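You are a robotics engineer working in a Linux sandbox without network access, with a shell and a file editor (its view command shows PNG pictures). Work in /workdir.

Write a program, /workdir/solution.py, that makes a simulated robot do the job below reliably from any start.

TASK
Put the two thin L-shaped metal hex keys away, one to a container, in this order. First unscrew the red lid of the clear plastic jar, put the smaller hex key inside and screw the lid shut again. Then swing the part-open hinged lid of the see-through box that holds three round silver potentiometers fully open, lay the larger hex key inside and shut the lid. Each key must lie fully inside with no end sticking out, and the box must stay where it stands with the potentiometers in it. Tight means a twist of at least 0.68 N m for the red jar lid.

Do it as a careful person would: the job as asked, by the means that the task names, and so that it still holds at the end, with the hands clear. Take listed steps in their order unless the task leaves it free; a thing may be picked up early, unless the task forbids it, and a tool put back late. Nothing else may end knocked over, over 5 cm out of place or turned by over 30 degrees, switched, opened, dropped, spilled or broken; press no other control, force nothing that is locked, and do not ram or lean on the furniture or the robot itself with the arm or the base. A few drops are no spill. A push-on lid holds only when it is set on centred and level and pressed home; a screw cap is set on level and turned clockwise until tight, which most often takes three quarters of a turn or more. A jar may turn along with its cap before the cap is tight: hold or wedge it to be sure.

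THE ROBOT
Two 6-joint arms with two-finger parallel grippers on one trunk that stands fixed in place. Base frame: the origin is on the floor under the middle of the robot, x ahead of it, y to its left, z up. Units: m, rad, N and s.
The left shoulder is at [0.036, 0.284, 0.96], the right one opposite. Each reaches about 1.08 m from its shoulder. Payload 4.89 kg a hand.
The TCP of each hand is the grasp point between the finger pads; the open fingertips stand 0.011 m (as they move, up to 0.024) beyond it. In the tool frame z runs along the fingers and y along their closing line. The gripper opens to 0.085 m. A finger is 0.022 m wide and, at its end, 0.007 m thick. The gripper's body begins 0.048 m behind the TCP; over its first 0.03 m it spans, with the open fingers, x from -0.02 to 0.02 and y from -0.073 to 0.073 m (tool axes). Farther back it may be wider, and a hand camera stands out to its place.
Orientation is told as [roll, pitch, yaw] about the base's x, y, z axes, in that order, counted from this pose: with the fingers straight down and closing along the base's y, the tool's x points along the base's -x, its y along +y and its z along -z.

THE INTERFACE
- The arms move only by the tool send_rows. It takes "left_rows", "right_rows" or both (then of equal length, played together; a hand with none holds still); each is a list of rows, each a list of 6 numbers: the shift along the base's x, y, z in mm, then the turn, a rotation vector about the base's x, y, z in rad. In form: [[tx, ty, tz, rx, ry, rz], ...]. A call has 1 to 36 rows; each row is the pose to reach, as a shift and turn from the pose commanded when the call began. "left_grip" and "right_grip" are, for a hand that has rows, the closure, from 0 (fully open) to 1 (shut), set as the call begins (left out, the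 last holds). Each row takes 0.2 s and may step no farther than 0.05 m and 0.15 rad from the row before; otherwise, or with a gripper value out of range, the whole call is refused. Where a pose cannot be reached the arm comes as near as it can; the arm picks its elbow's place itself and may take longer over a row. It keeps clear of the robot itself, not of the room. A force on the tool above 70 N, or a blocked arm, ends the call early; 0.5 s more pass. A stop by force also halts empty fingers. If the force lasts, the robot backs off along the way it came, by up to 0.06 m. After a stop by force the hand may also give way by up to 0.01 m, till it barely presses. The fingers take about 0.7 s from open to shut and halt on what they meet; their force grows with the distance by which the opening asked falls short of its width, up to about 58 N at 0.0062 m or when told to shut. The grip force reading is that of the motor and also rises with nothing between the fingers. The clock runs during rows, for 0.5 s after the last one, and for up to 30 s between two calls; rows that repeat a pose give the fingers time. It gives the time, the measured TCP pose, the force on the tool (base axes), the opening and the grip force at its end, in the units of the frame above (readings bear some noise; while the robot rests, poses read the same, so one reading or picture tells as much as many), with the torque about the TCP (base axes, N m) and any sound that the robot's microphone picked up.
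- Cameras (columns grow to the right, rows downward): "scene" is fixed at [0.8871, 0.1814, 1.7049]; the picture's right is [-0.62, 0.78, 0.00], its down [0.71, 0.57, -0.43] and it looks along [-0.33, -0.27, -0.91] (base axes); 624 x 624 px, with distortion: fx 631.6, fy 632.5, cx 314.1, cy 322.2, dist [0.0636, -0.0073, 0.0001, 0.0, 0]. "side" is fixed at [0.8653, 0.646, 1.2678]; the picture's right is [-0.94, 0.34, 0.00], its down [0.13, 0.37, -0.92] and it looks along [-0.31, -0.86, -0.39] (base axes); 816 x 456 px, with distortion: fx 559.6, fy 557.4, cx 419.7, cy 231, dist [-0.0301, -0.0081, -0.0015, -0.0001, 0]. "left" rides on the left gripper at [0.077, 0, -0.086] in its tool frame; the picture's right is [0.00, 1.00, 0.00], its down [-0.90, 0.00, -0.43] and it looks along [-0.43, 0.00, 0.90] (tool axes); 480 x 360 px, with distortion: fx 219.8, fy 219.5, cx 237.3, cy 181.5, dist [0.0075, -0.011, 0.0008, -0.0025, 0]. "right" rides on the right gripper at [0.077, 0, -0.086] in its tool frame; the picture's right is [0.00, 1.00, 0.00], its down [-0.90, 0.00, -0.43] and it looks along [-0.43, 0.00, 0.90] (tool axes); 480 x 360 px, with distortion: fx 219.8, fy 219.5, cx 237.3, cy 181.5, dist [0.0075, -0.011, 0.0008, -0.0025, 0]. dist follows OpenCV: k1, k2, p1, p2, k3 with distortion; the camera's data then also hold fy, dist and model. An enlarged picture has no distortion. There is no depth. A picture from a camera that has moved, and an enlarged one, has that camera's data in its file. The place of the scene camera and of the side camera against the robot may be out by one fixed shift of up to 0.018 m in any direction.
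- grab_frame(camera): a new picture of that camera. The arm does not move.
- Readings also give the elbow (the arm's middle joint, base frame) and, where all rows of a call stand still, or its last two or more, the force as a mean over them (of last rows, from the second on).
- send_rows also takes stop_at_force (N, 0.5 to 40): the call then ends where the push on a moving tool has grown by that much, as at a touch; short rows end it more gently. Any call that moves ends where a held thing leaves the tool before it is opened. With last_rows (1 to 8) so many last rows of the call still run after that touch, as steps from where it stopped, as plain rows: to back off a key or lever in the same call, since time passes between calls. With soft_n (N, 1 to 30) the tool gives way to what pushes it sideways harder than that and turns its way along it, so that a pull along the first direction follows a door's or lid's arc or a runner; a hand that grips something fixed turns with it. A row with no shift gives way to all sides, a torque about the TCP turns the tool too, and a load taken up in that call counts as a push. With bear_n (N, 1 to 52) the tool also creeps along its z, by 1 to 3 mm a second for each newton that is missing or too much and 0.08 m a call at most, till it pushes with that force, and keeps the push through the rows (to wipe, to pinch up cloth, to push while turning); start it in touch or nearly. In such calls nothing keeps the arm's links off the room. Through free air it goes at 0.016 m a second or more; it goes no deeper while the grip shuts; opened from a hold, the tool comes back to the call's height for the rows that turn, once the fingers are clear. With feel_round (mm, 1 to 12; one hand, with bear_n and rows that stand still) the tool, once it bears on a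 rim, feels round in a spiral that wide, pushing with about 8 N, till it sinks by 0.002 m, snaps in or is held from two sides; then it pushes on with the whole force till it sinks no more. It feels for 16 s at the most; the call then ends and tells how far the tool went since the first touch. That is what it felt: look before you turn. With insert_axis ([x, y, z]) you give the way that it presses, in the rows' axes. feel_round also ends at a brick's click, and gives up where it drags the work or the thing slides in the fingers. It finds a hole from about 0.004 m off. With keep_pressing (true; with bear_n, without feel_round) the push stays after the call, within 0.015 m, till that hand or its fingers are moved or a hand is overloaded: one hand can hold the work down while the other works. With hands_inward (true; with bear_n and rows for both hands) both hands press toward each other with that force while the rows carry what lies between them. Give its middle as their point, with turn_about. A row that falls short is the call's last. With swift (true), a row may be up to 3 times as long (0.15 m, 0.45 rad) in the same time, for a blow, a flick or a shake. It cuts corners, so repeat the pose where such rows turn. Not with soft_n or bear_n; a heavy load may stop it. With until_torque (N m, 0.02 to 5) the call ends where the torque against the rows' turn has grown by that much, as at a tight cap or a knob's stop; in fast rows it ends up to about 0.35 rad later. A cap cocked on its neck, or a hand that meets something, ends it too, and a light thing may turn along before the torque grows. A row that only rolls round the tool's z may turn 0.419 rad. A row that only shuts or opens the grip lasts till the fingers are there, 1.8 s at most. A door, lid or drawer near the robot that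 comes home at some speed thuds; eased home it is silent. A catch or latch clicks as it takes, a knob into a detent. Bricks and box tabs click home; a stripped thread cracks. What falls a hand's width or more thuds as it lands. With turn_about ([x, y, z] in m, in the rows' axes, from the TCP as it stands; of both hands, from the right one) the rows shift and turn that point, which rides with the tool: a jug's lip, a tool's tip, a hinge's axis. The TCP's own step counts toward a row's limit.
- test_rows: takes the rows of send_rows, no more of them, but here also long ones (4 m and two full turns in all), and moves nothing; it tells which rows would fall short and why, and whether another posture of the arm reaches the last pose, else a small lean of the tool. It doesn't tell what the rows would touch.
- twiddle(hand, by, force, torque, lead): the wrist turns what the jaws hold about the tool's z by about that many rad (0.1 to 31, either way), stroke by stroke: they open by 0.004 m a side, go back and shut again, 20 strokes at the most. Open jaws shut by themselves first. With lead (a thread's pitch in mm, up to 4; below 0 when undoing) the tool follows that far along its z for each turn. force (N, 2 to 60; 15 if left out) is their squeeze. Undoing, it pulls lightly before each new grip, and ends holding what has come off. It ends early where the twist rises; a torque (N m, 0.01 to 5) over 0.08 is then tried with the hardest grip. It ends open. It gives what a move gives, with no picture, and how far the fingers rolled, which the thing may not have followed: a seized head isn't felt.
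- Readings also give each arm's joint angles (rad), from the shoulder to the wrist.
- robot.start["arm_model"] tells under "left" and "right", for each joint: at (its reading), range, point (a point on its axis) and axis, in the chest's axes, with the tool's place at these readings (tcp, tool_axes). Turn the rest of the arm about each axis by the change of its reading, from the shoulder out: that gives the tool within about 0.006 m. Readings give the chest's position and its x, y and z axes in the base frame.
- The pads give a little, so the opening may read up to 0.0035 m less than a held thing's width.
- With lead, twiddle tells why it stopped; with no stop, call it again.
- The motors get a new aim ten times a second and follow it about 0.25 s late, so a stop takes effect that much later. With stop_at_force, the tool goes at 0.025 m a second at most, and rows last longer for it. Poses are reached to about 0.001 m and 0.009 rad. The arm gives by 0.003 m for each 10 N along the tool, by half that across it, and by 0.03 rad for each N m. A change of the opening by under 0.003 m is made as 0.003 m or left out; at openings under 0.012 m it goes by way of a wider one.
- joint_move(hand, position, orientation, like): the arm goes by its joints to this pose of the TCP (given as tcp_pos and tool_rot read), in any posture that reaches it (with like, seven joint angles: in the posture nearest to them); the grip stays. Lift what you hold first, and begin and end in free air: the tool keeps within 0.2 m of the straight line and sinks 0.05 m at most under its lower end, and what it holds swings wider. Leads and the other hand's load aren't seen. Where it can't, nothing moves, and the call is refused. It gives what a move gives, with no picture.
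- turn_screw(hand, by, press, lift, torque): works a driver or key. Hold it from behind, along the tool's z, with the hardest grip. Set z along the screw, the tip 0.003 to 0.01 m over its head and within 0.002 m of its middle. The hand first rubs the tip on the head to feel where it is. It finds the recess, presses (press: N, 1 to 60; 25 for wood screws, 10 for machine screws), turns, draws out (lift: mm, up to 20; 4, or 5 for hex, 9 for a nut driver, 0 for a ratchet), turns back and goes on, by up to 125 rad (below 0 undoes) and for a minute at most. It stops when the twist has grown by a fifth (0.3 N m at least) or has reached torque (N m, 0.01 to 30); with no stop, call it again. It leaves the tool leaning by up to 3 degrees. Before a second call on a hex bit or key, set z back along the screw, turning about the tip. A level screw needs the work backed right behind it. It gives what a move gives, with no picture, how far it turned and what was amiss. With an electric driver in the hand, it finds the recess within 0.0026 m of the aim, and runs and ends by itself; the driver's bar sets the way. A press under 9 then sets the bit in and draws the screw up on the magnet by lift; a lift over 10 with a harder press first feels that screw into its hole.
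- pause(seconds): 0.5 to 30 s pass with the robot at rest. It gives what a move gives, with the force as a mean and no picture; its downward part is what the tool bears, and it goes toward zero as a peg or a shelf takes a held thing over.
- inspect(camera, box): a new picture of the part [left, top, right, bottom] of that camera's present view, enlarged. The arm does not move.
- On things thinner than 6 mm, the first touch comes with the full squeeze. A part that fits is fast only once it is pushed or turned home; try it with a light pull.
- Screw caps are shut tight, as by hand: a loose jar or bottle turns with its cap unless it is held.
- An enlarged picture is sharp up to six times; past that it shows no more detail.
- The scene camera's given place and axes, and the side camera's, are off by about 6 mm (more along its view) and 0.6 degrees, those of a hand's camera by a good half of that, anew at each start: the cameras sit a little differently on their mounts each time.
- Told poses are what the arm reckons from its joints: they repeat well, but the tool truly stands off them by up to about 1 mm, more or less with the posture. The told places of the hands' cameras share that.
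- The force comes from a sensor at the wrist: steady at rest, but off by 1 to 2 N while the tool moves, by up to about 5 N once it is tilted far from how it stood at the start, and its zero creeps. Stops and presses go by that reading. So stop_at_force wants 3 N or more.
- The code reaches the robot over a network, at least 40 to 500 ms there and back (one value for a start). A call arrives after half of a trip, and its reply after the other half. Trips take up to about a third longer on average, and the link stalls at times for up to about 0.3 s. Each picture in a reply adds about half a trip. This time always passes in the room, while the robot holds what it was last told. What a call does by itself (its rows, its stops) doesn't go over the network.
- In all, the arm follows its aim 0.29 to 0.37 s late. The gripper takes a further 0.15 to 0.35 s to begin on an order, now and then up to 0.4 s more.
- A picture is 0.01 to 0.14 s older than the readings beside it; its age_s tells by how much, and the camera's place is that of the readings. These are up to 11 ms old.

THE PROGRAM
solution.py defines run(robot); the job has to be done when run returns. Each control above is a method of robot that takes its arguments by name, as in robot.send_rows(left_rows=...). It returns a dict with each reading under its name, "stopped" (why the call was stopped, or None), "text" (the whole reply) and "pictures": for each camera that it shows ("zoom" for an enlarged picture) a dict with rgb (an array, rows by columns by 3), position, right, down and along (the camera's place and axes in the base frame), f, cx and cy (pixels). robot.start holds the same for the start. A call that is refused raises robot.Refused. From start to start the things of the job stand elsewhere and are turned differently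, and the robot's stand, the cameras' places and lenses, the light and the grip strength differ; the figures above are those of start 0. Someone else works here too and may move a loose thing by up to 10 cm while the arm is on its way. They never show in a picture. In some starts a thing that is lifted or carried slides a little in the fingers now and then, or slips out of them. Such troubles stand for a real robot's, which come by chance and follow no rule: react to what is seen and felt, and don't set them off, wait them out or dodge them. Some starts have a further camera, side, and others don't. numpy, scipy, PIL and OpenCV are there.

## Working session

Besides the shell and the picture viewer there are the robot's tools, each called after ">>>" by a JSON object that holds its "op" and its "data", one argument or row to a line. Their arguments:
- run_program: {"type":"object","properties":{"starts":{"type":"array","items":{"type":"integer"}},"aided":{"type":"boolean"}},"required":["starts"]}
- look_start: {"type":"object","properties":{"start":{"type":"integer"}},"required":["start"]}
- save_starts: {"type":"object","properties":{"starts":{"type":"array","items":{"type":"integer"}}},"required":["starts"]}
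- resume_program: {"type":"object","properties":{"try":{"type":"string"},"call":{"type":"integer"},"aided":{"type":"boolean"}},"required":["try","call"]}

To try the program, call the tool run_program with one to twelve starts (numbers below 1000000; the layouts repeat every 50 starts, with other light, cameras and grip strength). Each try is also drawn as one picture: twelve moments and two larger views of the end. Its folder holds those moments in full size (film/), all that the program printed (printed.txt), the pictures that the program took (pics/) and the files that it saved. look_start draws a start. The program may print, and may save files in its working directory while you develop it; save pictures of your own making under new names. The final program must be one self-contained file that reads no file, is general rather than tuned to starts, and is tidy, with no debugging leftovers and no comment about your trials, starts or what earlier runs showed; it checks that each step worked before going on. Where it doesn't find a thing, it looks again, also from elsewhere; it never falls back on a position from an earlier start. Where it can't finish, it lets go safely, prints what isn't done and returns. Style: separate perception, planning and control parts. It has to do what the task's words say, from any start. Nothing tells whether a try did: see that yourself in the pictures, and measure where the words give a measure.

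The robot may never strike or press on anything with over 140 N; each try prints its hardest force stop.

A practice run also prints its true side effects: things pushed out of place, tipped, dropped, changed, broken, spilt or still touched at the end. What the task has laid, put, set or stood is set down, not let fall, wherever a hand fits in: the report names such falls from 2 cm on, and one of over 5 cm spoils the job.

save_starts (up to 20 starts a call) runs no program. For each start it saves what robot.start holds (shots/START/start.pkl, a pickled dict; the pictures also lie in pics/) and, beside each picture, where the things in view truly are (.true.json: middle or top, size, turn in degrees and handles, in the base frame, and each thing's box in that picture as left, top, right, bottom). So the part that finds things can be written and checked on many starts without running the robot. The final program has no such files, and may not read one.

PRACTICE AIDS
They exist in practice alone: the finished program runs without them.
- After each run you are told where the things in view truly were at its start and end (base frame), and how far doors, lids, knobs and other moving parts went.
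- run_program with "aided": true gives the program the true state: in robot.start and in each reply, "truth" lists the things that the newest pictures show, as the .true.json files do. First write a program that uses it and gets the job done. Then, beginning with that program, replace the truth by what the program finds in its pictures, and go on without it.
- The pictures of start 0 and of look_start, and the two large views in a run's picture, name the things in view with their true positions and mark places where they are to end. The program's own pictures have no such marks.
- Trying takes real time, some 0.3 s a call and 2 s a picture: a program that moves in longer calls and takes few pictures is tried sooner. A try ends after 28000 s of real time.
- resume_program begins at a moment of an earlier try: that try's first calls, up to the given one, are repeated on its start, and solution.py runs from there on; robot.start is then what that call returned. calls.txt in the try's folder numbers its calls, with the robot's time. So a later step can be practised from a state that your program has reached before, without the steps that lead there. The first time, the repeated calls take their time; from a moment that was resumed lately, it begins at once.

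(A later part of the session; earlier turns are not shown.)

```bash
cd /workdir && cat src/00_header.py src/15_shapes.py src/31_routes.py
```

```text
"""Puts the small hex key into the screw jar and the large one into the hinged parts box.

Perception turns pictures into places, planning turns places into poses of the hands, control moves
the robot, and the job at the end strings the steps together and checks each of them.
All measures are in m, rad and N, and in the base frame unless told otherwise.
"""
import functools
import itertools
import math
from math import radians
from typing import NamedTuple

import cv2
import numpy as np
from scipy import ndimage, optimize, sparse, spatial, stats
from scipy.spatial.transform import Rotation

# ======================================================================================
# Shapes of the gripper and of the things of the job
# ======================================================================================

FULL_OPENING = 0.085
PAD_HALF_WIDTH, PAD_THICKNESS = 0.011, 0.0068
CAMERA_IN_TOOL = np.array([0.077, 0.0, -0.086])


def fingertip(opening):
    """How far the fingertips stand beyond the TCP."""
    return math.sqrt(0.0575 ** 2 - (opening / 2 - 0.0057) ** 2) - 0.033


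def finger_points(opening, side):
    """The skin of one finger with its links, in the tool frame."""
    y, z = opening / 2, fingertip(opening)
    outline = along_line([(y, z - 0.037), (y, z), (y + PAD_THICKNESS, z), (y + PAD_THICKNESS, z - 0.007),
                          (y + 0.013, z - 0.007), (y + 0.013, z - 0.035), (y + 0.031, z - 0.045),
                          (y + 0.031, z - 0.052), (0.074, -0.06), (0.074, -0.095), (0.037, -0.1)], 0.008)
    half_width = np.interp(z - outline[:, 1], [0.033, 0.043, 0.08], [PAD_HALF_WIDTH, 0.014, 0.02])
    return np.vstack([np.column_stack([share * half_width, side * outline[:, 0], outline[:, 1]])
                      for share in (-1, -0.33, 0.33, 1)])


def hand_points(opening):
    """The skin of the whole hand with its camera, in the tool frame."""
    camera = along_line([(0.037, -0.122), (0.073, -0.117), (0.097, -0.103), (0.088, -0.082), (0.064, -0.096)], 0.012)
    socket = along_line([(-0.03, -0.082), (-0.053, -0.082), (-0.053, -0.119)], 0.012)
    sides = [np.insert(np.vstack([camera, socket]), 1, y, axis=1) for y in (-0.015, 0.0, 0.015)]
    housing = [circle(z * UP, radius, 14) for z, radius in ((-0.048, 0.02), (-0.1, 0.039), (-0.125, 0.039))]
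    return np.vstack([finger_points(opening, -1), finger_points(opening, 1), *sides, *housing])


def hand_silhouette(opening):
    """Convex pieces of the hand that hide part of its own camera's picture, in the tool frame."""
    fingers = [finger_points(opening, side) for side in (-1, 1)]
    tips = [points[points[:, 2] > fingertip(opening) - 0.04] for points in fingers]
    roots = np.vstack([points[points[:, 2] < fingertip(opening) - 0.03] for points in fingers])
    return [np.vstack([part + 0.003 * shift for shift in circle(0 * UP, 1, 4)]) for part in (*tips, roots)]


JAR_RADIUS, JAR_HEIGHT, JAR_FLOOR, NECK_RADIUS = 0.040, 0.086, 0.004, 0.031
RING_RADIUS, RING_HEIGHT = 0.036, 0.069
LID_RADIUS, LID_HEIGHT, SHUT_JAR_HEIGHT = 0.0365, 0.018, 0.089

# The box's frame stands on the bench under its middle; x points to the hinge, y runs along the hinge.
BOX_HALF = np.array([0.031, 0.0525])
BOX_HEIGHT, BOX_WALL = 0.036, 0.002
HINGE = np.array([0.031, 0.0, 0.037])
FLAP_LENGTH, FLAP_TAB, TAB_HALF, FLAP_OPEN = 0.062, 0.006, 0.012, radians(120)
POT_PITCH, POT_OFFSET, POT_RADIUS, POT_HEIGHT = 0.0313, 0.003, 0.012, 0.016
SHAFT_RADIUS, SHAFT_HEIGHT, TERMINALS = 0.004, 0.032, np.array([-0.008, 0.0, 0.0])


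class KeySize(NamedTuple):
    name: str
    long: float
    short: float
    thick: float


SMALL_KEY = KeySize('small hex key', 0.0385, 0.0205, 0.003)
LARGE_KEY = KeySize('large hex key', 0.058, 0.0265, 0.004)
KEY_BEND = radians(85)


class Key(NamedTuple):
    """A hex key. Its frame sits in the bend, x along the long arm; the short arm is on that side (+1 or -1) of y."""
    size: KeySize
    side: int
    pose: Pose
    score: float = 0.0

    def skeleton(self, step=0.004):
        """The middle line in the key's own frame, from the long arm's end to the short arm's."""
        return along_line([(self.size.long, 0, 0), (0, 0, 0), self.size.short * heading(self.side * KEY_BEND)], step)

    def line(self):
        return self.pose.apply(self.skeleton())

    @property
    def middle(self):
        return self.line().mean(0)

    @property
    def is_level(self):
        return np.ptp(self.line()[:, 2]) < 0.0001

    def is_like(self, other, tolerance):
        return other.size == self.size and length(other.line() - self.line()).max() < tolerance


class Load(NamedTuple):
    """What a hand carries: its width between the fingers, its skin in the tool frame, and the key if it is one."""
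    name: str
    width: float
    points: np.ndarray
    key: Key = None


LID_LOAD = Load('jar lid', 2 * LID_RADIUS, circle(LID_HEIGHT * UP, LID_RADIUS))


class Box(NamedTuple):
    """The parts box, the angle of its hinged lid (the flap) and the feet of the potentiometers in its frame."""
    pose: Pose
    angle: float
    pots: np.ndarray


def flap_point(angle, radius):
    """The point of the flap's middle line at that distance from the hinge, in the box's frame."""
    return HINGE + radius * np.array([-math.cos(angle), 0.0, math.sin(angle)])

class Relief:
    """How high things stand on the bench: the surveyed clutter, and posts (x, y, top, radius) for all else."""
    CELL = 0.001

    def __init__(self, ground, posts):
        self.ground, self.posts = ground, posts[np.argsort(posts[:, 2])]
        self.sheet = Sheet(*WORK_AREA, self.CELL)
        self._widened = {}

    def _heights(self, margin):
        if margin not in self._widened:
            heights = np.zeros(self.sheet.shape, np.float32)
            for x, y, top, radius in self.posts:
                row, column = (np.array([x, y]) - self.sheet.low) / self.CELL
                cv2.circle(heights, (round(8 * column), round(8 * row)), round(8 * (radius + margin) / self.CELL),
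                           float(top), cv2.FILLED, shift=3)
            self._widened[margin] = heights, self.ground.clutter(margin)
        return self._widened[margin]

    def room(self, points, margin):
        """How far each set of points may sink before it comes within the margin of a thing."""
        posts, clutter = self._heights(margin)
        tops = np.maximum(posts[self.sheet.index(points)], clutter[self.ground.sheet.index(points)])
        return (points[..., 2] - tops).min(-1) - margin


ARM_RADIUS = 0.06
ARM_SKIN = np.vstack([circle(0 * UP, ARM_RADIUS, 8), circle(-0.7 * ARM_RADIUS * UP, 0.7 * ARM_RADIUS, 6)])
MARGINS = (0.003, 0.008, 0.016)
HOVER, TOP_LEVEL = 0.025, 0.24

# Where a hand is to work its joints keep this far from their limits; on the way there they may use it up.
RESERVE = 0.13

# What hangs high over the sides of the bench is not surveyed, so there the arms keep under this height.
HEADROOM, MIDDLE_HALF_WIDTH = 0.55, 0.3


def post_rows(points, radius):
    points = np.reshape(points, (-1, 3))
    return np.column_stack([points, np.full(len(points), radius)])


def key_posts(key):
    return post_rows(key.line() + key.size.thick / 2 * UP, key.size.thick / 2)


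def arm_balls(arm):
    return arm.chain.place(arm.chain.solve(arm.pose, arm.flipped)[0])[1]


def arm_posts(arm):
    return np.vstack([post_rows(arm.pose.apply(hand_points(arm.opening)), 0.005),
                      post_rows(arm_balls(arm) + ARM_RADIUS * UP, ARM_RADIUS)])


def arm_silhouette(arm):
    """Convex pieces that cover the arm from its elbow on."""
    balls = arm_balls(arm)[:, None] + 1.25 * ARM_SKIN
    return [arm.pose.apply(1.1 * hand_points(arm.opening)), *np.hstack([balls[:-1], balls[1:]])]


def margin_of(arm, relief, poses, skin, flipped=False, reserve=RESERVE):
    """For each pose the widest of the margins that hand and arm keep there; 0 if none or out of reach."""
    angles, slack = arm.chain.solve(poses, flipped)
    limbs = arm.chain.place(angles)[1][..., None, :] + ARM_SKIN
    limbs = limbs.reshape(*limbs.shape[:-3], -1, 3)
    over_bench = limbs[..., 2] - relief.ground.height
    at_the_side = (abs(limbs[..., 1]) > MIDDLE_HALF_WIDTH) & (relief.ground.inset(limbs) > -0.05)
    reachable = (slack > reserve) & ((over_bench > MARGINS[-1]) & ~(at_the_side & (over_bench > HEADROOM))).all(-1)
    points = np.concatenate([poses.apply(skin), limbs], -2)
    return reachable * np.max([margin * (relief.room(points, margin) > 0) for margin in MARGINS], 0)


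def at_level(arm, pose, level):
    """The pose brought to a level, and drawn toward the shoulder as far as the reach demands."""
    inward = heading(bearing(arm.chain.base - pose.p))
    for pull in np.arange(0, 0.3, 0.02):
        via = Pose(lift(pose.p + pull * inward, level), pose.R)
        if arm.chain.solve(via, arm.flipped)[1] > RESERVE:
            break
    return via


def sweep(arm, *corners):
    """Closely spaced poses from the present one through the corners, as the joints would go but at even heights."""
    corners = stack([arm.pose, *corners])
    way = along_line(np.column_stack([arm.chain.solve(corners, arm.flipped)[0], corners.p[:, 2]]), 0.012)
    places, axes = arm.chain.place(way[:, :-1])[0]
    return Pose(lift(places, way[:, -1]), axes)


def plan_route(arm, relief, goal):
    """The rows of a free way for the empty hand; unless the goal is near, it leads well above all."""
    bench, start, skin = relief.ground.height, arm.pose, hand_points(arm.opening)
    rises = (0.0, 0.1, 0.14, 0.18, TOP_LEVEL)[0 if apart(start.p, goal.p) < 0.1 else 2:]
    for margin, rise in [*itertools.product(MARGINS[::-1], rises), (MARGINS[0], TOP_LEVEL + 0.08)]:
        vias = [at_level(arm, end, max(bench + rise, min(end.p[2], bench + TOP_LEVEL))) for end in (start, goal)]
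        poses = sweep(arm, *vias, goal)
        from_start, from_goal = length(poses.p - start.p), length(poses.p - goal.p)
        needed = np.where(np.minimum(from_start, from_goal) < 0.025, MARGINS[0], margin) * (from_start > 0.01)
        above_bench = poses.apply(skin)[..., 2].min(-1) - bench > needed - 0.002
        if (above_bench & (margin_of(arm, relief, poses, skin, arm.flipped, 0.0) >= needed)).all():
            return thinned(poses, 0.04)
    raise Trouble(f'no free way for the {arm.side} arm to {goal.p.round(3)}')


def cheapest_path(places, costs, step):
    """The way from the first of the places to the second, by steps that cost their length times their ends' costs."""
    near, far = spatial.KDTree(places).query_pairs(step, output_type='ndarray').T
    tolls = (length(places[near] - places[far]) + 1e-6) * (costs[near] + costs[far])
    _, before = sparse.csgraph.dijkstra(sparse.coo_array((tolls, (near, far)), shape=(len(places),) * 2),
                                        directed=False, indices=1, return_predecessors=True)
    path = [0]
    while before[path[-1]] >= 0:
        path.append(before[path[-1]])
    return places[path] if path[-1] == 1 else None


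def plan_carry(arm, relief, goal):
    """The rows of a way that keeps a load low and off the bench's edge, so that it comes to no harm if it slips out."""
    ground, start, turns = relief.ground, arm.pose, sweep(arm, goal).R
    skin = np.vstack([hand_points(arm.opening), arm.load.points])
    ends = np.array([start.p[:2], goal.p[:2] + 1e-5])

    def lowest_poses(places):
        """The hand as low as it may go at each place, turned as far as its way has come, and the cost of being there."""
        share = apart(places, ends[0]) / (apart(places, ends[0]) + apart(places, ends[1]))
        axes = turns[np.rint((1 - np.cos(math.pi * share)) / 2 * (len(turns) - 1)).astype(int)]
        points = Pose(lift(places, 0.0), axes).apply(skin)
        floor = ground.height + 0.02 - points[..., 2].min(-1)
        heights = np.array([np.maximum(floor, -relief.room(points, margin)) for margin in MARGINS])
        free = [margin_of(arm, relief, Pose(lift(places, z), axes), skin[:0], reserve=0.0) > 0 for z in heights]
        costs = np.where(free, 100 * (heights - floor) + 0.01 / np.array(MARGINS)[:, None], np.inf)
        return (Pose(lift(places, np.choose(costs.argmin(0), heights)), axes),
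                costs.min(0) + 12 * np.exp(-ground.inset(places) / 0.03))

    grid = Sheet(ends.min(0) - 0.14, ends.max(0) + 0.14, 0.01).points(0.0).reshape(-1, 3)[:, :2]
    places = np.vstack([ends, grid[ground.inset(grid) > 0]])
    path = cheapest_path(places, lowest_poses(places)[1], 0.015)
    if path is None:
        raise Trouble(f'no free way for the {arm.side} hand and its load to {goal.p.round(3)}')
    poses = lowest_poses(along_line(path, length(np.diff(path, axis=0)).sum() / 300))[0]
    way, heights = np.r_[0, np.cumsum(apart(poses.p[1:], poses.p[:-1]))], poses.p[:, 2]
    heights[[0, -1]] = np.maximum(heights[[0, -1]], [start.p[2], goal.p[2]])
    poses.p[:, 2] = (heights - 2 * abs(way - way[:, None])).max(1)
    up, down = between(start, poses.pick(0), 0.002), between(poses.pick(-1), goal, 0.002)
    return thinned(stack([start, *up, *map(poses.pick, range(len(way))), *down]), 0.014)


def thinned(poses, step, angle_step=0.11):
    """Rows out of closely spaced poses; they start and end gently."""
    turns = Rotation.from_matrix(poses.R[1:] @ poses.R[:-1].swapaxes(1, 2)).magnitude()
    spent = np.cumsum(np.r_[0, np.maximum(length(np.diff(poses.p, axis=0)) / step, turns / angle_step)])
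    marks = np.linspace(0, spent[-1], math.ceil(spent[-1] / 0.9) + 2)
    marks = np.r_[marks[1] / 3, marks[1:-1], marks[-1] - marks[1] / 3, marks[-1]]
    return [poses.pick(min(index, len(spent) - 1)) for index in np.searchsorted(spent, marks)]


def plan_vantage(arm, relief, target, offset, aside):
    """(cost, pose) from which the hand's camera sees the target freely.

    The hand stands at about that offset from it, in its own axes, and is turned aside by about that angle.
    """
    outward = bearing(target - arm.chain.base)
    options = list(itertools.product(np.radians(np.arange(-180, 180, 20)), np.radians([0, 12, 24, 36]), (0, 0.04)))
    poses = stack([Pose(target, hand_axes(outward + aside + swing, lean, outward))
                   .times(Pose(np.array(offset), np.eye(3))).backed(farther) for swing, lean, farther in options])
    eye = poses.apply(CAMERA_IN_TOOL[None])
    sight = eye + np.linspace(0, 0.75, 30)[:, None] * (target - eye)
    cost = abs(np.array(options)) @ [0.5, 2.0, 8.0] + 2.0 * (relief.room(sight, MARGINS[1]) < 0)
    skin = np.vstack([hand_points(opening) for opening in (arm.opening, FULL_OPENING / 2, FULL_OPENING)])
    cost[margin_of(arm, relief, poses, skin) < MARGINS[-1]] = np.inf
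    return cost.min(), poses.pick(cost.argmin())


def park_pose(arm):
    return Pose(np.array([0.45, math.copysign(0.45, arm.chain.base[1]), arm.chain.base[2] + 0.24]), hand_axes(0.0))


def survey_poses(arm):
    """Two pairs of poses for stereo views of the arm's half of the bench, and a lower one between them."""
    sign, level = np.sign(arm.chain.base[1]), park_pose(arm).p[2]
    stations = ((0.7, 0.04, 0, 0, 0), (0.7, -0.04, 0, 0, 0), (0.74, 0, -0.08, 90, 0),
                (0.74, -0.04, 0.05, 155, 35), (0.74, 0.04, 0.05, 155, 35))
    return [Pose(np.array([x, sign * (0.15 + aside) - 0.05, level + rise]),
                 hand_axes(-sign * radians(yaw), radians(lean), 0.0)) for x, aside, rise, yaw, lean in stations]
```

```bash
cd /workdir && cat src/23_keys.py src/26_sights.py
```

```text
# ======================================================================================
# Perception: the hex keys
# ======================================================================================

def stroke(image, *pieces):
    """For every cell the weighted sum of the image's means along pieces (weight, offset, offset) next to it."""
    reach = math.ceil(max(length(end) for _, *ends in pieces for end in ends))
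    padded = cv2.copyMakeBorder(image, reach, reach, reach, reach, cv2.BORDER_CONSTANT)
    total = np.zeros_like(image)
    for weight, start, end in pieces:
        spots = np.rint(np.linspace(start[:2], end[:2], min(8, 1 + round(length(end - start))))).astype(int) + reach
        for row, column in spots:
            cv2.scaleAdd(padded[row:row + len(image), column:column + image.shape[1]], weight / len(spots), total, total)
    return total


class Bars:
    """The thin straight bars that a view shows on a level plane, such as the arms of a key.

    A bar stands out from a ground which is alike on both of its sides.
    """

    def __init__(self, view, sheet, height):
        colours, shown = view.sample(sheet.points(height))
        usual = np.log(cv2.medianBlur(np.uint8(colours), 2 * round(0.008 / sheet.cell) + 1) + np.float32(20))
        colours, self.cell = np.log(colours + 20), sheet.cell
        self._contrast = (colours - usual)[..., 0] * shown
        self._smooth = cv2.GaussianBlur(colours, (0, 0), 0.001 / sheet.cell)

    def running(self, degrees):
        """For every cell, from 0 to 1: does a bar run through it in that direction?"""
        along, across = (heading(radians(angle)) / self.cell for angle in (degrees, degrees + 90))
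        lines = abs(stroke(self._contrast, (1, -0.002 * along, 0.002 * along)))
        core = stroke(lines, (1, -0.0018 * across, 0.0018 * across))
        flanks = stroke(lines, (0.5, 0.0045 * across, 0.0065 * across), (0.5, -0.0045 * across, -0.0065 * across))
        step = stroke(self._smooth, (1, 0.006 * across, 0.007 * across), (-1, -0.006 * across, -0.007 * across))
        return np.clip((core - flanks) / (core + 0.15), 0, 1) / (1 + (abs(step).sum(-1) / 0.9) ** 4)


class EdgePairs:
    """The parallel edges, a key's width apart, that a view shows against a level plane, whatever the ground."""

    def __init__(self, view, sheet, height):
        self.eye, self.sheet, self.height = view.pose.p, sheet, height
        colours, shown = view.sample(sheet.points(height))
        colours = cv2.GaussianBlur(np.log(colours + 20), (0, 0), 0.0003 / sheet.cell)
        slopes = np.stack(np.gradient(colours, axis=(0, 1)), -1) * cv2.erode(np.uint8(shown), disc(2))[..., None, None]
        self._table = np.array([self._running(slopes, radians(degrees)) for degrees in range(0, 180, 10)])

    def _running(self, slopes, angle):
        along, across = (0.001 * heading(way)[:2] / self.sheet.cell for way in (angle, angle + math.pi / 2))
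        rise = abs(stroke(slopes @ np.float32(across), (1, -2 * along, 2 * along))).max(-1)
        unrest = stroke(abs(slopes @ np.float32(along)), (1, -2 * along, 2 * along)).max(-1)
        edges = cv2.dilate(np.clip((rise - 1.5 * unrest) / (rise + 0.06), 0, 1), disc(1))
        return np.max([np.minimum(*(stroke(edges, (1, side * across, side * across)) for side in (half, -half)))
                       for half in (1.5, 2.0, 2.5, 3.0)], 0)

    def at(self, points):
        """From 0 to 1: does a pair of any direction show where these points of space do?"""
        return self._table.max(0)[self.sheet.index(seen_against(self.eye, points, self.height))]

    def along(self, points):
        """The same for straight rows of points in space, and a pair that runs along each row."""
        flat = seen_against(self.eye, points, self.height)
        tens = np.rint(np.degrees(bearing(flat[..., -1:, :] - flat[..., :1, :])) / 10).astype(int)
        return self._table[(tens % len(self._table), *self.sheet.index(flat))]


class Change:
    """Where views from one place, in pairs of before and after, differ against a level plane."""

    def __init__(self, pairs, sheet, height):
        self.eye, self.sheet, self.height = pairs[0][1].pose.p, sheet, height
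        self._changed = np.any([self._differences(pair) for pair in pairs], 0)
        self._near = cv2.dilate(np.uint8(self._changed), disc(0.0025 / sheet.cell))

    def _differences(self, pair):
        (old, shown), (new, _) = (view.sample(self.sheet.points(self.height)) for view in pair)
        old, new = (np.log(cv2.GaussianBlur(colours.mean(-1), (0, 0), 0.8) + 20) for colours in (old, new))
        new, slack = new - np.median((new - old)[shown]), disc(0.0012 / self.sheet.cell)
        return shown & (np.maximum(cv2.erode(old, slack) - new, new - cv2.dilate(old, slack)) > 0.1)

    def area(self, holds, height):
        """How much has changed of that part of a level plane which a container holds."""
        points = seen_against(self.eye, self.sheet.points(self.height)[self._changed], height)
        return holds(points).sum() * (self.sheet.cell * (self.eye[2] - height) / (self.eye[2] - self.height)) ** 2

    def touches(self, points):
        """Which points of space show where something has changed."""
        return self._near[self.sheet.index(seen_against(self.eye, points, self.height))]

    def covers(self, key):
        return self.touches(key.line()).mean() > 0.6

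    def places(self):
        """The middles of the changed patches that are as large as a key or larger."""
        _, _, boxes, middles = cv2.connectedComponentsWithStats(self._near)
        areas = boxes[1:, cv2.CC_STAT_AREA] * self.sheet.cell ** 2
        return lift(self.sheet.place(middles[1:, ::-1]), self.height)[areas > 2e-4]


def both(first, second):
    """A score of two that is low unless each is high."""
    return (first + second) / 4 + np.minimum(first, second) / 2


def key_scores(view, sheet, height, angles):
    """For each size, side and angle (in degrees): how well a level key with its bend in each cell fits the picture."""
    running = functools.cache(Bars(view, sheet, height).running)

    def arm(degrees, reach):
        way, evidence = heading(radians(degrees)) / sheet.cell, running(degrees % 180)
        inner = stroke(evidence, (1, 0.005 * way, 0.72 * reach * way), (-0.5, -0.005 * way, -0.011 * way))
        outer = stroke(evidence, (1, 0.72 * reach * way, (reach - 0.001) * way),
                       (-0.6, (reach + 0.002) * way, (reach + 0.008) * way))
        return both(inner, outer)

    for size, degrees in itertools.product((SMALL_KEY, LARGE_KEY), angles):
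        long = arm(degrees, size.long)
        for side in (1, -1):
            short = arm(degrees + side * round(math.degrees(KEY_BEND)), size.short)
            yield (size, side, degrees), both(long, short) * (size.long / SMALL_KEY.long) ** 0.35


def find_keys(view, sheet, height, allowed=True, angles=range(0, 360, 5), least=0.2):
    """All that looks like a key lying level at that height, the best first."""
    best, which, kinds = np.zeros(sheet.shape, np.float32), np.zeros(sheet.shape, int), []
    for kind, scores in key_scores(view, sheet, height, angles):
        which[scores > best], best = len(kinds), np.maximum(best, scores)
        kinds.append(kind)
    best, found = best * allowed, []
    peaks = np.argwhere((best > least) & (best == ndimage.maximum_filter(best, round(0.008 / sheet.cell))))
    for index in sorted(map(tuple, peaks), key=lambda index: -best[index]):
        size, side, degrees = kinds[which[index]]
        key = Key(size, side, Pose(lift(sheet.place(index), height), about_z(radians(degrees))), best[index])
        if all(np.mean(spatial.distance.cdist(key.line(), other.line()).min(1) < 0.004) < 0.2 for other in found):
            found.append(key)
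    return found


def key_fits(maps, weigh, size, poses):
    """How well a key in each of these poses in space fits the edges of several views."""
    def arm(way, reach, count):
        stations = np.r_[-0.009, -0.006, np.linspace(0.005, reach - 0.001, count), reach + 0.003, reach + 0.006]
        points = poses.apply(np.outer(stations, way))
        shown = np.array([edges.along(points) for edges in maps]) * weigh(points)
        fits = shown[..., 2:-2].mean(-1) - 0.3 * shown[..., [0, 1, -2, -1]].mean(-1)
        return 0.7 * fits.mean(0) + 0.3 * fits.min(0)

    return 0.65 * arm(heading(0.0), size.long, 12) + 0.35 * arm(heading(KEY_BEND), size.short, 6)


def likely_poses(maps, weigh, size, cloud, random):
    """Many poses of a key whose long arm runs through the cloud of points along edges that all views show."""
    def best(candidates, evidence, count):
        return candidates[np.argsort(np.mean(evidence, 0) + np.min(evidence, 0))[-count:]]

    cloud = best(cloud, np.array([edges.at(cloud) for edges in maps]) * weigh(cloud), 4000)
    pairs = random.choice(cloud, (2, 150000))
    rows = np.linspace(*pairs[:, abs(length(pairs[1] - pairs[0]) - 0.6 * size.long) < 0.25 * size.long], 12, axis=1)
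    rows = random.choice(best(rows, [edges.along(rows).mean(-1) for edges in maps], 300), 30000)
    ways = unit(rows[:, -1] - rows[:, 0])
    across = unit(np.cross(ways, random.normal(size=ways.shape)))
    return Pose(rows[:, 0] - random.uniform(0, 0.6 * size.long, (len(rows), 1)) * ways,
                np.stack([ways, across, np.cross(ways, across)], -1))


def find_key_askew(views, change, size, foot, height, least):
    """The key that has come to lie anyhow near a place on the bench, up to that height over it, or None."""
    def weigh(points):
        return 0.3 + 0.7 * change.touches(points)

    maps = [EdgePairs(view, Sheet.around(foot, 0.1, 0.0005), foot[2] + height / 2) for view in views]
    sheet, random = Sheet.around(foot, 0.065, 0.0012), np.random.default_rng(0)
    cloud = np.vstack([sheet.points(foot[2] + rise).reshape(-1, 3) for rise in np.arange(0.001, height, sheet.cell)])
    poses = likely_poses(maps, weigh, size, cloud, random)
    for spread in (1.0, 1.0, 0.7, 0.7, 0.5, 0.3, 0.15, 0.0):
        sunk = poses.apply(Key(size, 1, None).skeleton())[..., 2].min(-1) < foot[2]
        scores = key_fits(maps, weigh, size, poses) - sunk
        best = poses.pick(np.repeat(np.argsort(-scores)[:round(1 + 300 * spread)], 25))
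        wobble = spread * random.normal(size=(2, len(best.p), 3)) * random.random((len(best.p), 1))
        poses = best.times(Pose(wobble[0] * (0.004, 0.0015, 0.0015),
                                Rotation.from_rotvec(wobble[1] * (0.5, 0.05, 0.05)).as_matrix()))
    print('askew score', scores.max().round(2))  #dev
    return Key(size, 1, poses.pick(0), scores.max()) if scores.max() > least else None
# ======================================================================================
# Perception: what to look for
#
# A sight spots its thing roughly in a wide view, as a list of (score, place on the bench), and
# measures it in a close view, which gives None if it isn't there.
# ======================================================================================

class Round(NamedTuple):
    """The top of the lid (filled), or the ring of the open jar."""
    centre: np.ndarray
    filled: bool


class RoundSight(NamedTuple):
    name: str
    forms: tuple
    reach = 0.065

    @property
    def height(self):
        return np.mean([height for height, _ in self.forms])

    def spot(self, view, sheet, layout):
        bench = layout.ground.height
        found = [find_red_round(view, sheet, bench + height, filled) for height, filled in self.forms]
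        return [(score, lift(centre, bench)) for score, centre in found if score > 0.3]

    def measure(self, view, place, layout):
        for height, filled in self.forms:
            score, centre = find_red_round(view, Sheet.around(place, self.reach, 0.001), place[2] + height, filled)
            edge = fit_red_edge(view, centre) if score > 0.4 else None
            if edge is not None:
                scale = (LID_RADIUS if filled else RING_RADIUS) / edge[1]
                by_size = view.pose.p + scale * (edge[0] - view.pose.p)
                if abs(by_size[2] - centre[2]) < 0.02:
                    return Round(by_size if filled and by_size[2] > centre[2] + 0.006 else edge[0], filled)
        return None


class BoxSight:
    name, height, reach = 'parts box', 0.03, 0.11

    def spot(self, view, sheet, layout):
        score, row = find_pot_row(view, sheet, layout.ground.height)
        return [(score, row.p)] if score > 0.15 else []

    def measure(self, view, place, layout):
        score, row = find_pot_row(view, Sheet.around(place, 0.06, 0.0005), place[2])
        likeness, box = fit_box(view, row, layout.ground) if score > 0.25 else (0, None)
        return box if likeness > 0.3 else None


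class KeySight(NamedTuple):
    size: KeySize
    height, reach = 0.002, 0.06

    @property
    def name(self):
        return self.size.name

    def _keys(self, view, sheet, layout, **options):
        """What looks like a key on the bench, or on the loose lid, the best first."""
        def lying_on(floor):
            level = floor + self.size.thick / 2
            return find_keys(view, sheet, level, layout.open_bench(sheet.points(level)), **options)

        def over_lid(key):
            return apart(view.locate(view.project(key.middle), layout.lid[2]), layout.lid) < LID_RADIUS

        found = lying_on(layout.ground.height)
        if layout.lid_is_loose and apart(sheet.points(0), layout.lid).min() < LID_RADIUS:
            found = [*itertools.filterfalse(over_lid, found), *filter(over_lid, lying_on(layout.lid[2]))]
        found = [key for key in found if layout.open_bench(key.line()).mean() > 0.6 and layout.doubts(key) < 2]
        return sorted(found, key=lambda key: -key.score)

    def spot(self, view, sheet, layout):
        return [(key.score - 0.15 * (key.size != self.size), lift(key.middle, layout.ground.height))
                for key in self._keys(view, sheet, layout, least=0.25)]

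    def measure(self, view, place, layout):
        found = [key for key in self._keys(view, Sheet.around(place, self.reach, 0.0006), layout, least=0.3)
                 if key.size == self.size and apart(key.middle, place) < self.reach - 0.035]
        if not found:
            return None
        degrees = round(math.degrees(bearing(found[0].pose.R[:, 0])))
        finer = self._keys(view, Sheet.around(found[0].middle, self.reach, 0.0005), layout,
                           angles=range(degrees - 4, degrees + 5))
        return next((key for key in finer if key.is_like(found[0], 0.005)), found[0])


JAR = RoundSight('jar', ((SHUT_JAR_HEIGHT, True), (RING_HEIGHT, False)))
LOOSE_LID = RoundSight('jar lid', ((LID_HEIGHT, True),))
BOX = BoxSight()
```

```bash
cd /workdir && python dev/build.py && grep -c '#dev' solution.py; cat src/42_skills.py src/41_mover.py src/40_control.py
```

```text
2519 lines
0
# ======================================================================================
# Control: work in contact
# ======================================================================================

TIGHTEN_TO = 1.0


def grip_across(arm, width, name, tolerance=0.005):
    if abs(arm.set_opening(0.0) - width) > tolerance:
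        arm.set_opening(FULL_OPENING)
        raise Trouble(f'the {arm.side} hand did not get hold of the {name}')
    return arm.opening


def lift_off(arm, load):
    """Lifts what the fingers have gripped, and makes sure that it has come along."""
    arm.load = load
    arm.nudge(HOVER * UP, step=0.006)
    if not arm.holds_load:
        raise Trouble(f'the {load.name} is not in the {arm.side} hand')


def come_down(arm, pose):
    """Takes the open fingers straight down about a thing."""
    if arm.move(pose, 0.006, stop_at_force=5.0):
        raise Trouble(f'the {arm.side} hand met something on its way down')


def unscrew(arm):
    """Turns the lid stroke by stroke until a light pull takes it off; the hand begins open, about the lid."""
    rise = THREAD_PITCH * STROKE / math.tau * UP
    for stroke_count in range(1, 10):
        grip_across(arm, 2 * LID_RADIUS, 'jar lid')
        if arm.nudge(rise, STROKE):
            raise Trouble('the jar lid does not turn')
        if stroke_count >= 4:
            level = arm.pose
            if not arm.nudge(0.014 * UP, stop_at_force=6.0):
                return
            arm.move(level, 0.002)
        arm.set_opening(FULL_OPENING)
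        arm.nudge(spin=-STROKE, spin_step=0.3)
    raise Trouble('the jar lid does not come off')


def seat_lid(arm, seated):
    """Sets the lid on the neck from just above the rim; where it catches on the rim, it feels round for the way in."""
    arm.touch_down(arm.pose.p[2] - seated + 0.006)
    if arm.pose.p[2] > seated + 0.006:
        arm.feel_round(0.005)
    if abs(arm.pose.p[2] - seated) > 0.006:
        raise Trouble('the lid does not sit on the jar')


def screw_on(arm, start):
    """Turns the seated lid down, stroke by stroke from the start pose, until it binds."""
    sink = -THREAD_PITCH * STROKE / math.tau * UP
    for count in range(9):
        arm.set_opening(FULL_OPENING)
        arm.follow(between(arm.pose, start.shifted(min(count, 3) * sink), 0.003, 0.14))
        grip_across(arm, 2 * LID_RADIUS, 'jar lid')
        if arm.nudge(sink, -STROKE, spin_step=0.1, until_torque=0.5):
            print('bound in stroke', count)  #dev
            if count == 0:
                raise Trouble('the jar lid sits askew')
            return
    raise Trouble('the jar lid does not get tight')


def tighten(arm):
    """Goes on in small turns until the wrist, at rest, reads a twist well above the one asked; tells that twist."""
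    arm.set_opening(FULL_OPENING)
    arm.rest()
    zero, twist = arm.torque[2], 0.0
    grip_across(arm, 2 * LID_RADIUS, 'jar lid')
    for _ in range(15):
        arm.nudge(spin=-0.035)
        twist = arm.torque[2] - zero
        if twist > TIGHTEN_TO:
            return twist
    raise Trouble(f'the jar lid takes a twist of only {twist:.2f} N m')


def set_down(arm, pose):
    """Lowers the load at the pose until it is borne, and lets go."""
    if arm.move(pose.shifted(0.007 * UP), 0.008) or not arm.touch_down(0.016) or not arm.holds_load:
        raise Trouble(f'the {arm.load.name} was not set down')
    arm.set_opening(0.02 if arm.load.key else FULL_OPENING)


def grip_key(grasp):
    """Shuts the fingers on the key, and gives it as a load."""
    key = grasp.held
    if not -0.001 < grasp.arm.set_opening(0.0) - key.size.thick < 0.0018:
        grasp.arm.set_opening(grasp.opening)
        raise Trouble(f'the {grasp.arm.side} hand did not get hold of the {key.size.name}')
    return Load(key.size.name, key.size.thick, key.line(), key)


def set_tips_down(arm, pose, floor, ease):
    """Lowers the fingers to the pose; where they are to stand on a floor, they feel for it and ease off again."""
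    on_floor = pose.apply(hand_points(arm.opening))[:, 2].min() < floor + 0.002
    come_down(arm, pose.shifted(0.007 * UP))
    if arm.touch_down(0.014 if on_floor else 0.007):
        arm.nudge(ease * UP)


def shove(arm, pose, floor, shift):
    set_tips_down(arm, pose, floor, 0.0015)
    arm.nudge(shift, step=0.004, stop_at_force=5.0)
    arm.nudge(HOVER * UP, step=0.01)


def take_by_the_end(grasp):
    """Slides the fingers about the end of a key that sticks out into the air, and takes it."""
    grasp.arm.move(grasp.pose, 0.004, stop_at_force=4.0)
    lift_off(grasp.arm, grip_key(grasp))


def let_in(arm, poses):
    """Takes the key down along the poses, lets it go at the last, or at a touch just before, and comes back."""
    size = arm.load.key.size
    for pose in poses[1:]:
        if arm.move(pose, 0.004, stop_at_force=4.0):
            arm.nudge(0.003 * UP)
            break
    arrived = arm.holds_load and arm.pose.p[2] < poses[-1].p[2] + 0.007
    if arrived:
        arm.set_opening(release_opening(size))
        arm.load = None
    arm.move(poses[0].shifted(0.01 * UP), 0.01)
    if not arrived:
        raise Trouble(f'the {size.name} did not go in as planned')
class Mover:
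    """Takes the hands about on free ways, one at a time: the other is parked, unless it holds the jar."""

    def __init__(self, rig, layout):
        self.arms, self.layout = list(rig.arms.values()), layout

    def relief(self, *without, arm=None):
        return self.layout.relief(without, [other for other in self.arms if other.flipped and other is not arm])

    @property
    def free_arms(self):
        return [arm for arm in self.arms if not arm.flipped]

    def parked(self, arm):
        return length(arm.pose.p - park_pose(arm).p) < 0.01

    def _travel(self, arm, goal):
        if length(arm.pose.p - goal.p) < 0.002 and length(turn_vector(arm.pose.R @ goal.R.T)) < 0.015:
            return
        plan = plan_carry if arm.load else plan_route
        stopped = arm.follow(plan(arm, self.relief(arm=arm), goal))
        if stopped or length(arm.pose.p - goal.p) > 0.005:
            raise Trouble(f'the {arm.side} hand did not get to {goal.p.round(3)}: {stopped}')

    def park(self, but=None):
        for arm in self.free_arms:
            if arm is not but and not self.parked(arm):
                self._travel(arm, park_pose(arm))

    def go(self, arm, goal):
        self.park(but=arm)
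        self._travel(arm, goal)

    def _change_posture(self, arm, change, pose):
        """Makes a change of posture at the pose or, if the joints find no way there, farther from the bench."""
        self.park()
        for back in (0.0, 0.09, 0.18):
            try:
                return change(Pose(lift(pose.backed(back).p, pose.p[2]), pose.R))
            except Trouble:
                continue
        raise Trouble(f'the {arm.side} wrist does not turn over')

    def flip(self, arm, ready):
        """Turns the arm's wrist over, to reach in from the side."""
        self._change_posture(arm, lambda pose: arm.change_posture(pose, True), ready)

    def unflip(self, arm):
        """Lets go of the jar, draws back and parks."""
        def leave_by(pose):
            arm.move(pose, 0.035)
            arm.change_posture(park_pose(arm), False)

        self.park()
        if apart(arm.pose.p, self.layout.jar) < RUN_UP - 0.005:
            arm.set_opening(FULL_OPENING)
            arm.move(arm.pose.backed(RUN_UP), 0.012)
        back, level = arm.pose.backed(0.12 if arm.pose.p[2] < self.layout.ground.height + 0.1 else 0.0), 0.25
        self._change_posture(arm, leave_by, Pose(lift(back.p, self.layout.ground.height + level), back.R))
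# ======================================================================================
# Control
# ======================================================================================

class Arm:
    """One arm with its gripper."""
    ROWS_A_CALL = 24

    def __init__(self, rig, side):
        self.rig, self.side = rig, side
        self.chain = Chain(rig.readings['arm_model'][side], np.array(rig.readings['chest position']))
        self.flipped = False
        self.load = None

    def _reading(self, name):
        return np.array(self.rig.readings[f'{self.side}_{name}'], float)

    @property
    def pose(self):
        return Pose(self._reading('tcp_pos'),
                    Rotation.from_euler('xyz', self._reading('tool_rot')).as_matrix() @ TOOL_DOWN)

    @property
    def opening(self):
        return float(np.clip(self._reading('width'), 0, FULL_OPENING))

    @property
    def force(self):
        return self._reading('force')

    @property
    def torque(self):
        return self._reading('ft_torque')

    @property
    def holds_load(self):
        return abs(self.opening - self.load.width) < min(0.005, 0.6 * self.load.width)

    def _send(self, rows, **options):
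        return self.rig.call('send_rows', **{f'{self.side}_rows': np.array(rows, float).tolist()}, **options)['stopped']

    def follow(self, poses, **options):
        """Runs through the poses and comes to rest; tells why it was stopped, or None."""
        origin, poses = self.pose, list(poses) + [poses[-1]]
        for first in range(0, len(poses), self.ROWS_A_CALL):
            batch = poses[first:first + self.ROWS_A_CALL]
            stopped = self._send([[*1000 * (pose.p - origin.p), *turn_vector(pose.R @ origin.R.T)] for pose in batch],
                                 **options)
            if stopped:
                return stopped
            origin = batch[-1]
        return None

    def move(self, goal, step=0.02, **options):
        return self.follow(between(self.pose, goal, step), **options)

    def nudge(self, shift=(0, 0, 0), spin=0.0, step=0.002, spin_step=0.12, **options):
        """Shifts, and turns about the vertical, from the pose last commanded; for moves in contact."""
        count = max(1, math.ceil(max(length(shift) / step, abs(spin) / spin_step)))
        shares = np.minimum(np.arange(1, count + 2) / count, 1)
        return self._send(np.outer(shares, [*1000 * np.array(shift), 0, 0, spin]), **options)

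    def touch_down(self, depth, force=4.0):
        """Sinks slowly, by that depth at the most; tells whether it met something."""
        return self.nudge(-depth * UP, stop_at_force=force) is not None

    def feel_round(self, width):
        """Bears down lightly and circles, up to that far, until what the hand holds sinks in."""
        self._send(np.zeros((3, 6)), bear_n=8.0, feel_round=1000 * width)

    def rest(self):
        """Stands still for a moment, which gives the force as a mean."""
        self._send(np.zeros((3, 6)))

    def set_opening(self, opening):
        self._send(np.zeros((1, 6)), **{f'{self.side}_grip': 1 - opening / FULL_OPENING})
        return self.opening

    def change_posture(self, pose, flipped):
        """Goes by the joints to a pose in free air, with the wrist flipped or not."""
        like = self.chain.readings(self.chain.solve(pose, flipped)[0])
        self.rig.call('joint_move', hand=self.side, position=pose.p.tolist(), like=like.tolist(),
                      orientation=Rotation.from_matrix(pose.R @ TOOL_DOWN).as_euler('xyz').tolist())
        self.flipped = flipped


class Rig:
    """The robot: its two arms, its cameras and its latest readings."""

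    def __init__(self, robot):
        self.robot, self.readings = robot, dict(robot.start)
        self.arms = {side: Arm(self, side) for side in ('left', 'right')}
        self.corrections = {camera: Pose(np.zeros(3), np.eye(3)) for camera in robot.start['pictures']}
        self.first_views = {camera: self._view(camera, picture) for camera, picture in robot.start['pictures'].items()}
        self._mounts = {side: arm.pose.inverse().times(self.first_views[side].told) for side, arm in self.arms.items()}

    def call(self, name, **arguments):
        try:
            reply = getattr(self.robot, name)(**arguments)
        except self.robot.Refused as refusal:
            raise Trouble(f'{name} was refused: {refusal}') from refusal
        self.readings.update(reply)
        return reply

    def _view(self, camera, picture):
        if camera not in self.arms:
            return View(camera, picture, self.corrections[camera],
                        [part for arm in self.arms.values() for part in arm_silhouette(arm)])
        arm = self.arms[camera]
        return View(camera, {**picture, 'position': arm.pose.apply(CAMERA_IN_TOOL)}, self.corrections[camera],
                    [arm.pose.apply(part) for part in hand_silhouette(arm.opening)])

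    def picture(self, camera):
        return self._view(camera, self.call('grab_frame', camera=camera)['pictures'][camera])

    def close_up(self, camera, target, reach):
        """An enlarged picture of what lies within reach of the target."""
        lens = self.first_views[camera]
        told = self.arms[camera].pose.times(self._mounts[camera]) if camera in self.arms else lens.told
        local = told.times(self.corrections[camera]).local(target)
        half = np.clip(reach * lens.focal[0] / local[2], lens.size.min() / 12, lens.size.min() / 2 - 1)
        middle = np.clip(lens.pixels(local), half, lens.size - half)
        box = [int(edge) for edge in (*middle - half, *middle + half)]
        return self._view(camera, self.call('inspect', camera=camera, box=box)['pictures']['zoom'])
```

>>> {"op": "run_program", "data": {
  "starts": [100,101]
}}

```text
start 100: the program ran to its end; ended at 563 s after 240 calls; force stops 0; side effects: none; picture: runs/031_start100/film.png
truly, at the start (base frame, m): plastic jar middle [0.82, -0.17, 0.903], turned -90.0 degrees; small hex key middle [0.792, -0.084, 0.862], turned 159.0 degrees; clear box lid middle [0.831, 0.03, 0.922], turned to 49.7 degrees (shut 0.0, open 120.0); large hex key middle [0.741, 0.186, 0.862], turned -84.0 degrees; clear parts box middle [0.82, 0.03, 0.878], turned -90.0 degrees
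truly, at the end (base frame, m): plastic jar middle [0.821, -0.172, 0.903], turned -93.0 degrees; small hex key middle [0.832, -0.18, 0.866], turned 141.0 degrees; clear box lid middle [0.819, 0.03, 0.898], turned to -0.0 degrees (shut 0.0, open 120.0); large hex key middle [0.822, 0.025, 0.874], turned 118.0 degrees; clear parts box middle [0.82, 0.03, 0.878], turned -90.0 degrees; long clamp handle middle [0.603, 0.627, 1.015], turned to -100.0 degrees (shut -540.0, open 1440.0); long clamp head middle [0.611, 0.62, 0.947], slid to 0.0 (shut -0.04, open 0.039); long clamp jaw middle [0.596, 0.631, 0.911], slid to -0.0005 (shut -0.003, open 0.008); vice jaw middle [0.621, 0.42, 0.812], slid to -0.0 (shut 0.0, open 0.1); long bass pickup middle [0.447, 0.816, 0.929], turned -90.0 degrees; black bass bridge middle [0.396, 0.778, 0.915], turned -87.0 degrees
truly, parts that move: clear box lid turns from 0 (shut) to 120 (open) degrees: 49.7 at the start, -0 to 119.9 on the way, -0 at the end; long clamp handle turns from -540 (shut) to 1440 (open) degrees: -100 at the start, -100 to -100 on the way, -100 at the end; long clamp head slides from -40 (shut) to 39 (open) mm: 0 at the start, 0 to 0 on the way, 0 at the end; long clamp jaw slides from -3 (shut) to 8 (open) mm: -0.5 at the start, -0.5 to -0.5 on the way, -0.5 at the end; vice jaw slides from 0 (shut) to 100 (open) mm: -0 at the start, -0 to -0 on the way, -0 at the end; potentiometer shaft turns from 0 (shut) to 300 (open) degrees: -0 at the start, -0 to -0 on the way, 0 at the end; potentiometer shaft turns from 0 (shut) to 300 (open) degrees: 0 at the start, 0 to 0 on the way, 0 at the end; potentiometer shaft turns from 0 (shut) to 300 (open) degrees: -0 at the start, -0 to -0 on the way, -0 at the end
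Done: find the things.
Done: open the jar.
Done: put the small key into the jar.
Done: screw the jar shut.
Done: open the box.
Done: lay the large key into the box.
Done: shut the box.
Done: draw the hands back.

start 101: the program ran to its end; ended at 704 s after 307 calls; force stops 0; side effects: none; picture: runs/031_start101/film.png
truly, at the start (base frame, m): plastic jar middle [0.87, -0.22, 0.903], turned -90.0 degrees; small hex key middle [0.76, -0.247, 0.862], turned -34.0 degrees; clear box lid middle [0.881, -0.02, 0.922], turned to 49.7 degrees (shut 0.0, open 120.0); large hex key middle [0.745, -0.002, 0.862], turned 77.0 degrees; clear parts box middle [0.87, -0.02, 0.878], turned -90.0 degrees
truly, at the end (base frame, m): plastic jar middle [0.87, -0.222, 0.903], turned -92.0 degrees; small hex key middle [0.853, -0.215, 0.866], turned -68.0 degrees; clear box lid middle [0.869, -0.02, 0.898], turned to -0.0 degrees (shut 0.0, open 120.0); large hex key middle [0.866, -0.024, 0.874], turned 124.0 degrees; clear parts box middle [0.87, -0.02, 0.878], turned -90.0 degrees; long clamp handle middle [0.653, 0.577, 1.015], turned to -100.0 degrees (shut -540.0, open 1440.0); long clamp head middle [0.661, 0.57, 0.947], slid to 0.0 (shut -0.04, open 0.039); long clamp jaw middle [0.646, 0.58, 0.911], slid to -0.0005 (shut -0.003, open 0.008); black bass bridge middle [0.446, 0.728, 0.915], turned -87.0 degrees; long bass pickup middle [0.498, 0.766, 0.929], turned -90.0 degrees; oak routing template middle [0.597, 0.768, 0.912], turned -90.0 degrees; bass guitar body middle [0.605, 0.729, 0.893], turned -90.0 degrees
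truly, parts that move: clear box lid turns from 0 (shut) to 120 (open) degrees: 49.7 at the start, -0 to 119.9 on the way, -0 at the end; long clamp handle turns from -540 (shut) to 1440 (open) degrees: -100 at the start, -100 to -100 on the way, -100 at the end; long clamp head slides from -40 (shut) to 39 (open) mm: 0 at the start, 0 to 0 on the way, 0 at the end; long clamp jaw slides from -3 (shut) to 8 (open) mm: -0.5 at the start, -0.5 to -0.5 on the way, -0.5 at the end; tape hook slides from 0 (shut) to 45 (open) mm: -0 at the start, -0 to -0 on the way, -0 at the end; potentiometer shaft turns from 0 (shut) to 300 (open) degrees: -0 at the start, -0 to -0 on the way, 0 at the end; potentiometer shaft turns from 0 (shut) to 300 (open) degrees: 0 at the start, 0 to 0 on the way, 0 at the end; potentiometer shaft turns from 0 (shut) to 300 (open) degrees: -0 at the start, -0 to -0 on the way, 0 at the end
Done: find the things.
Done: open the jar.
Done: put the small key into the jar.
Done: screw the jar shut.
Done: open the box.
Trouble with "lay the large key into the box": the right hand did not get to [ 0.852 -0.02   0.93 ]: stopped in row 12 (right hand): the held thing left the tool; the commanded pose is now the measured one.
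Trouble with "lay the large key into the box": the right hand did not get to [ 0.85  -0.024  0.93 ]: stopped in row 6 (right hand): the held thing left the tool; the commanded pose is now the measured one.
Done: lay the large key into the box.
Done: shut the box.
Done: draw the hands back.
```

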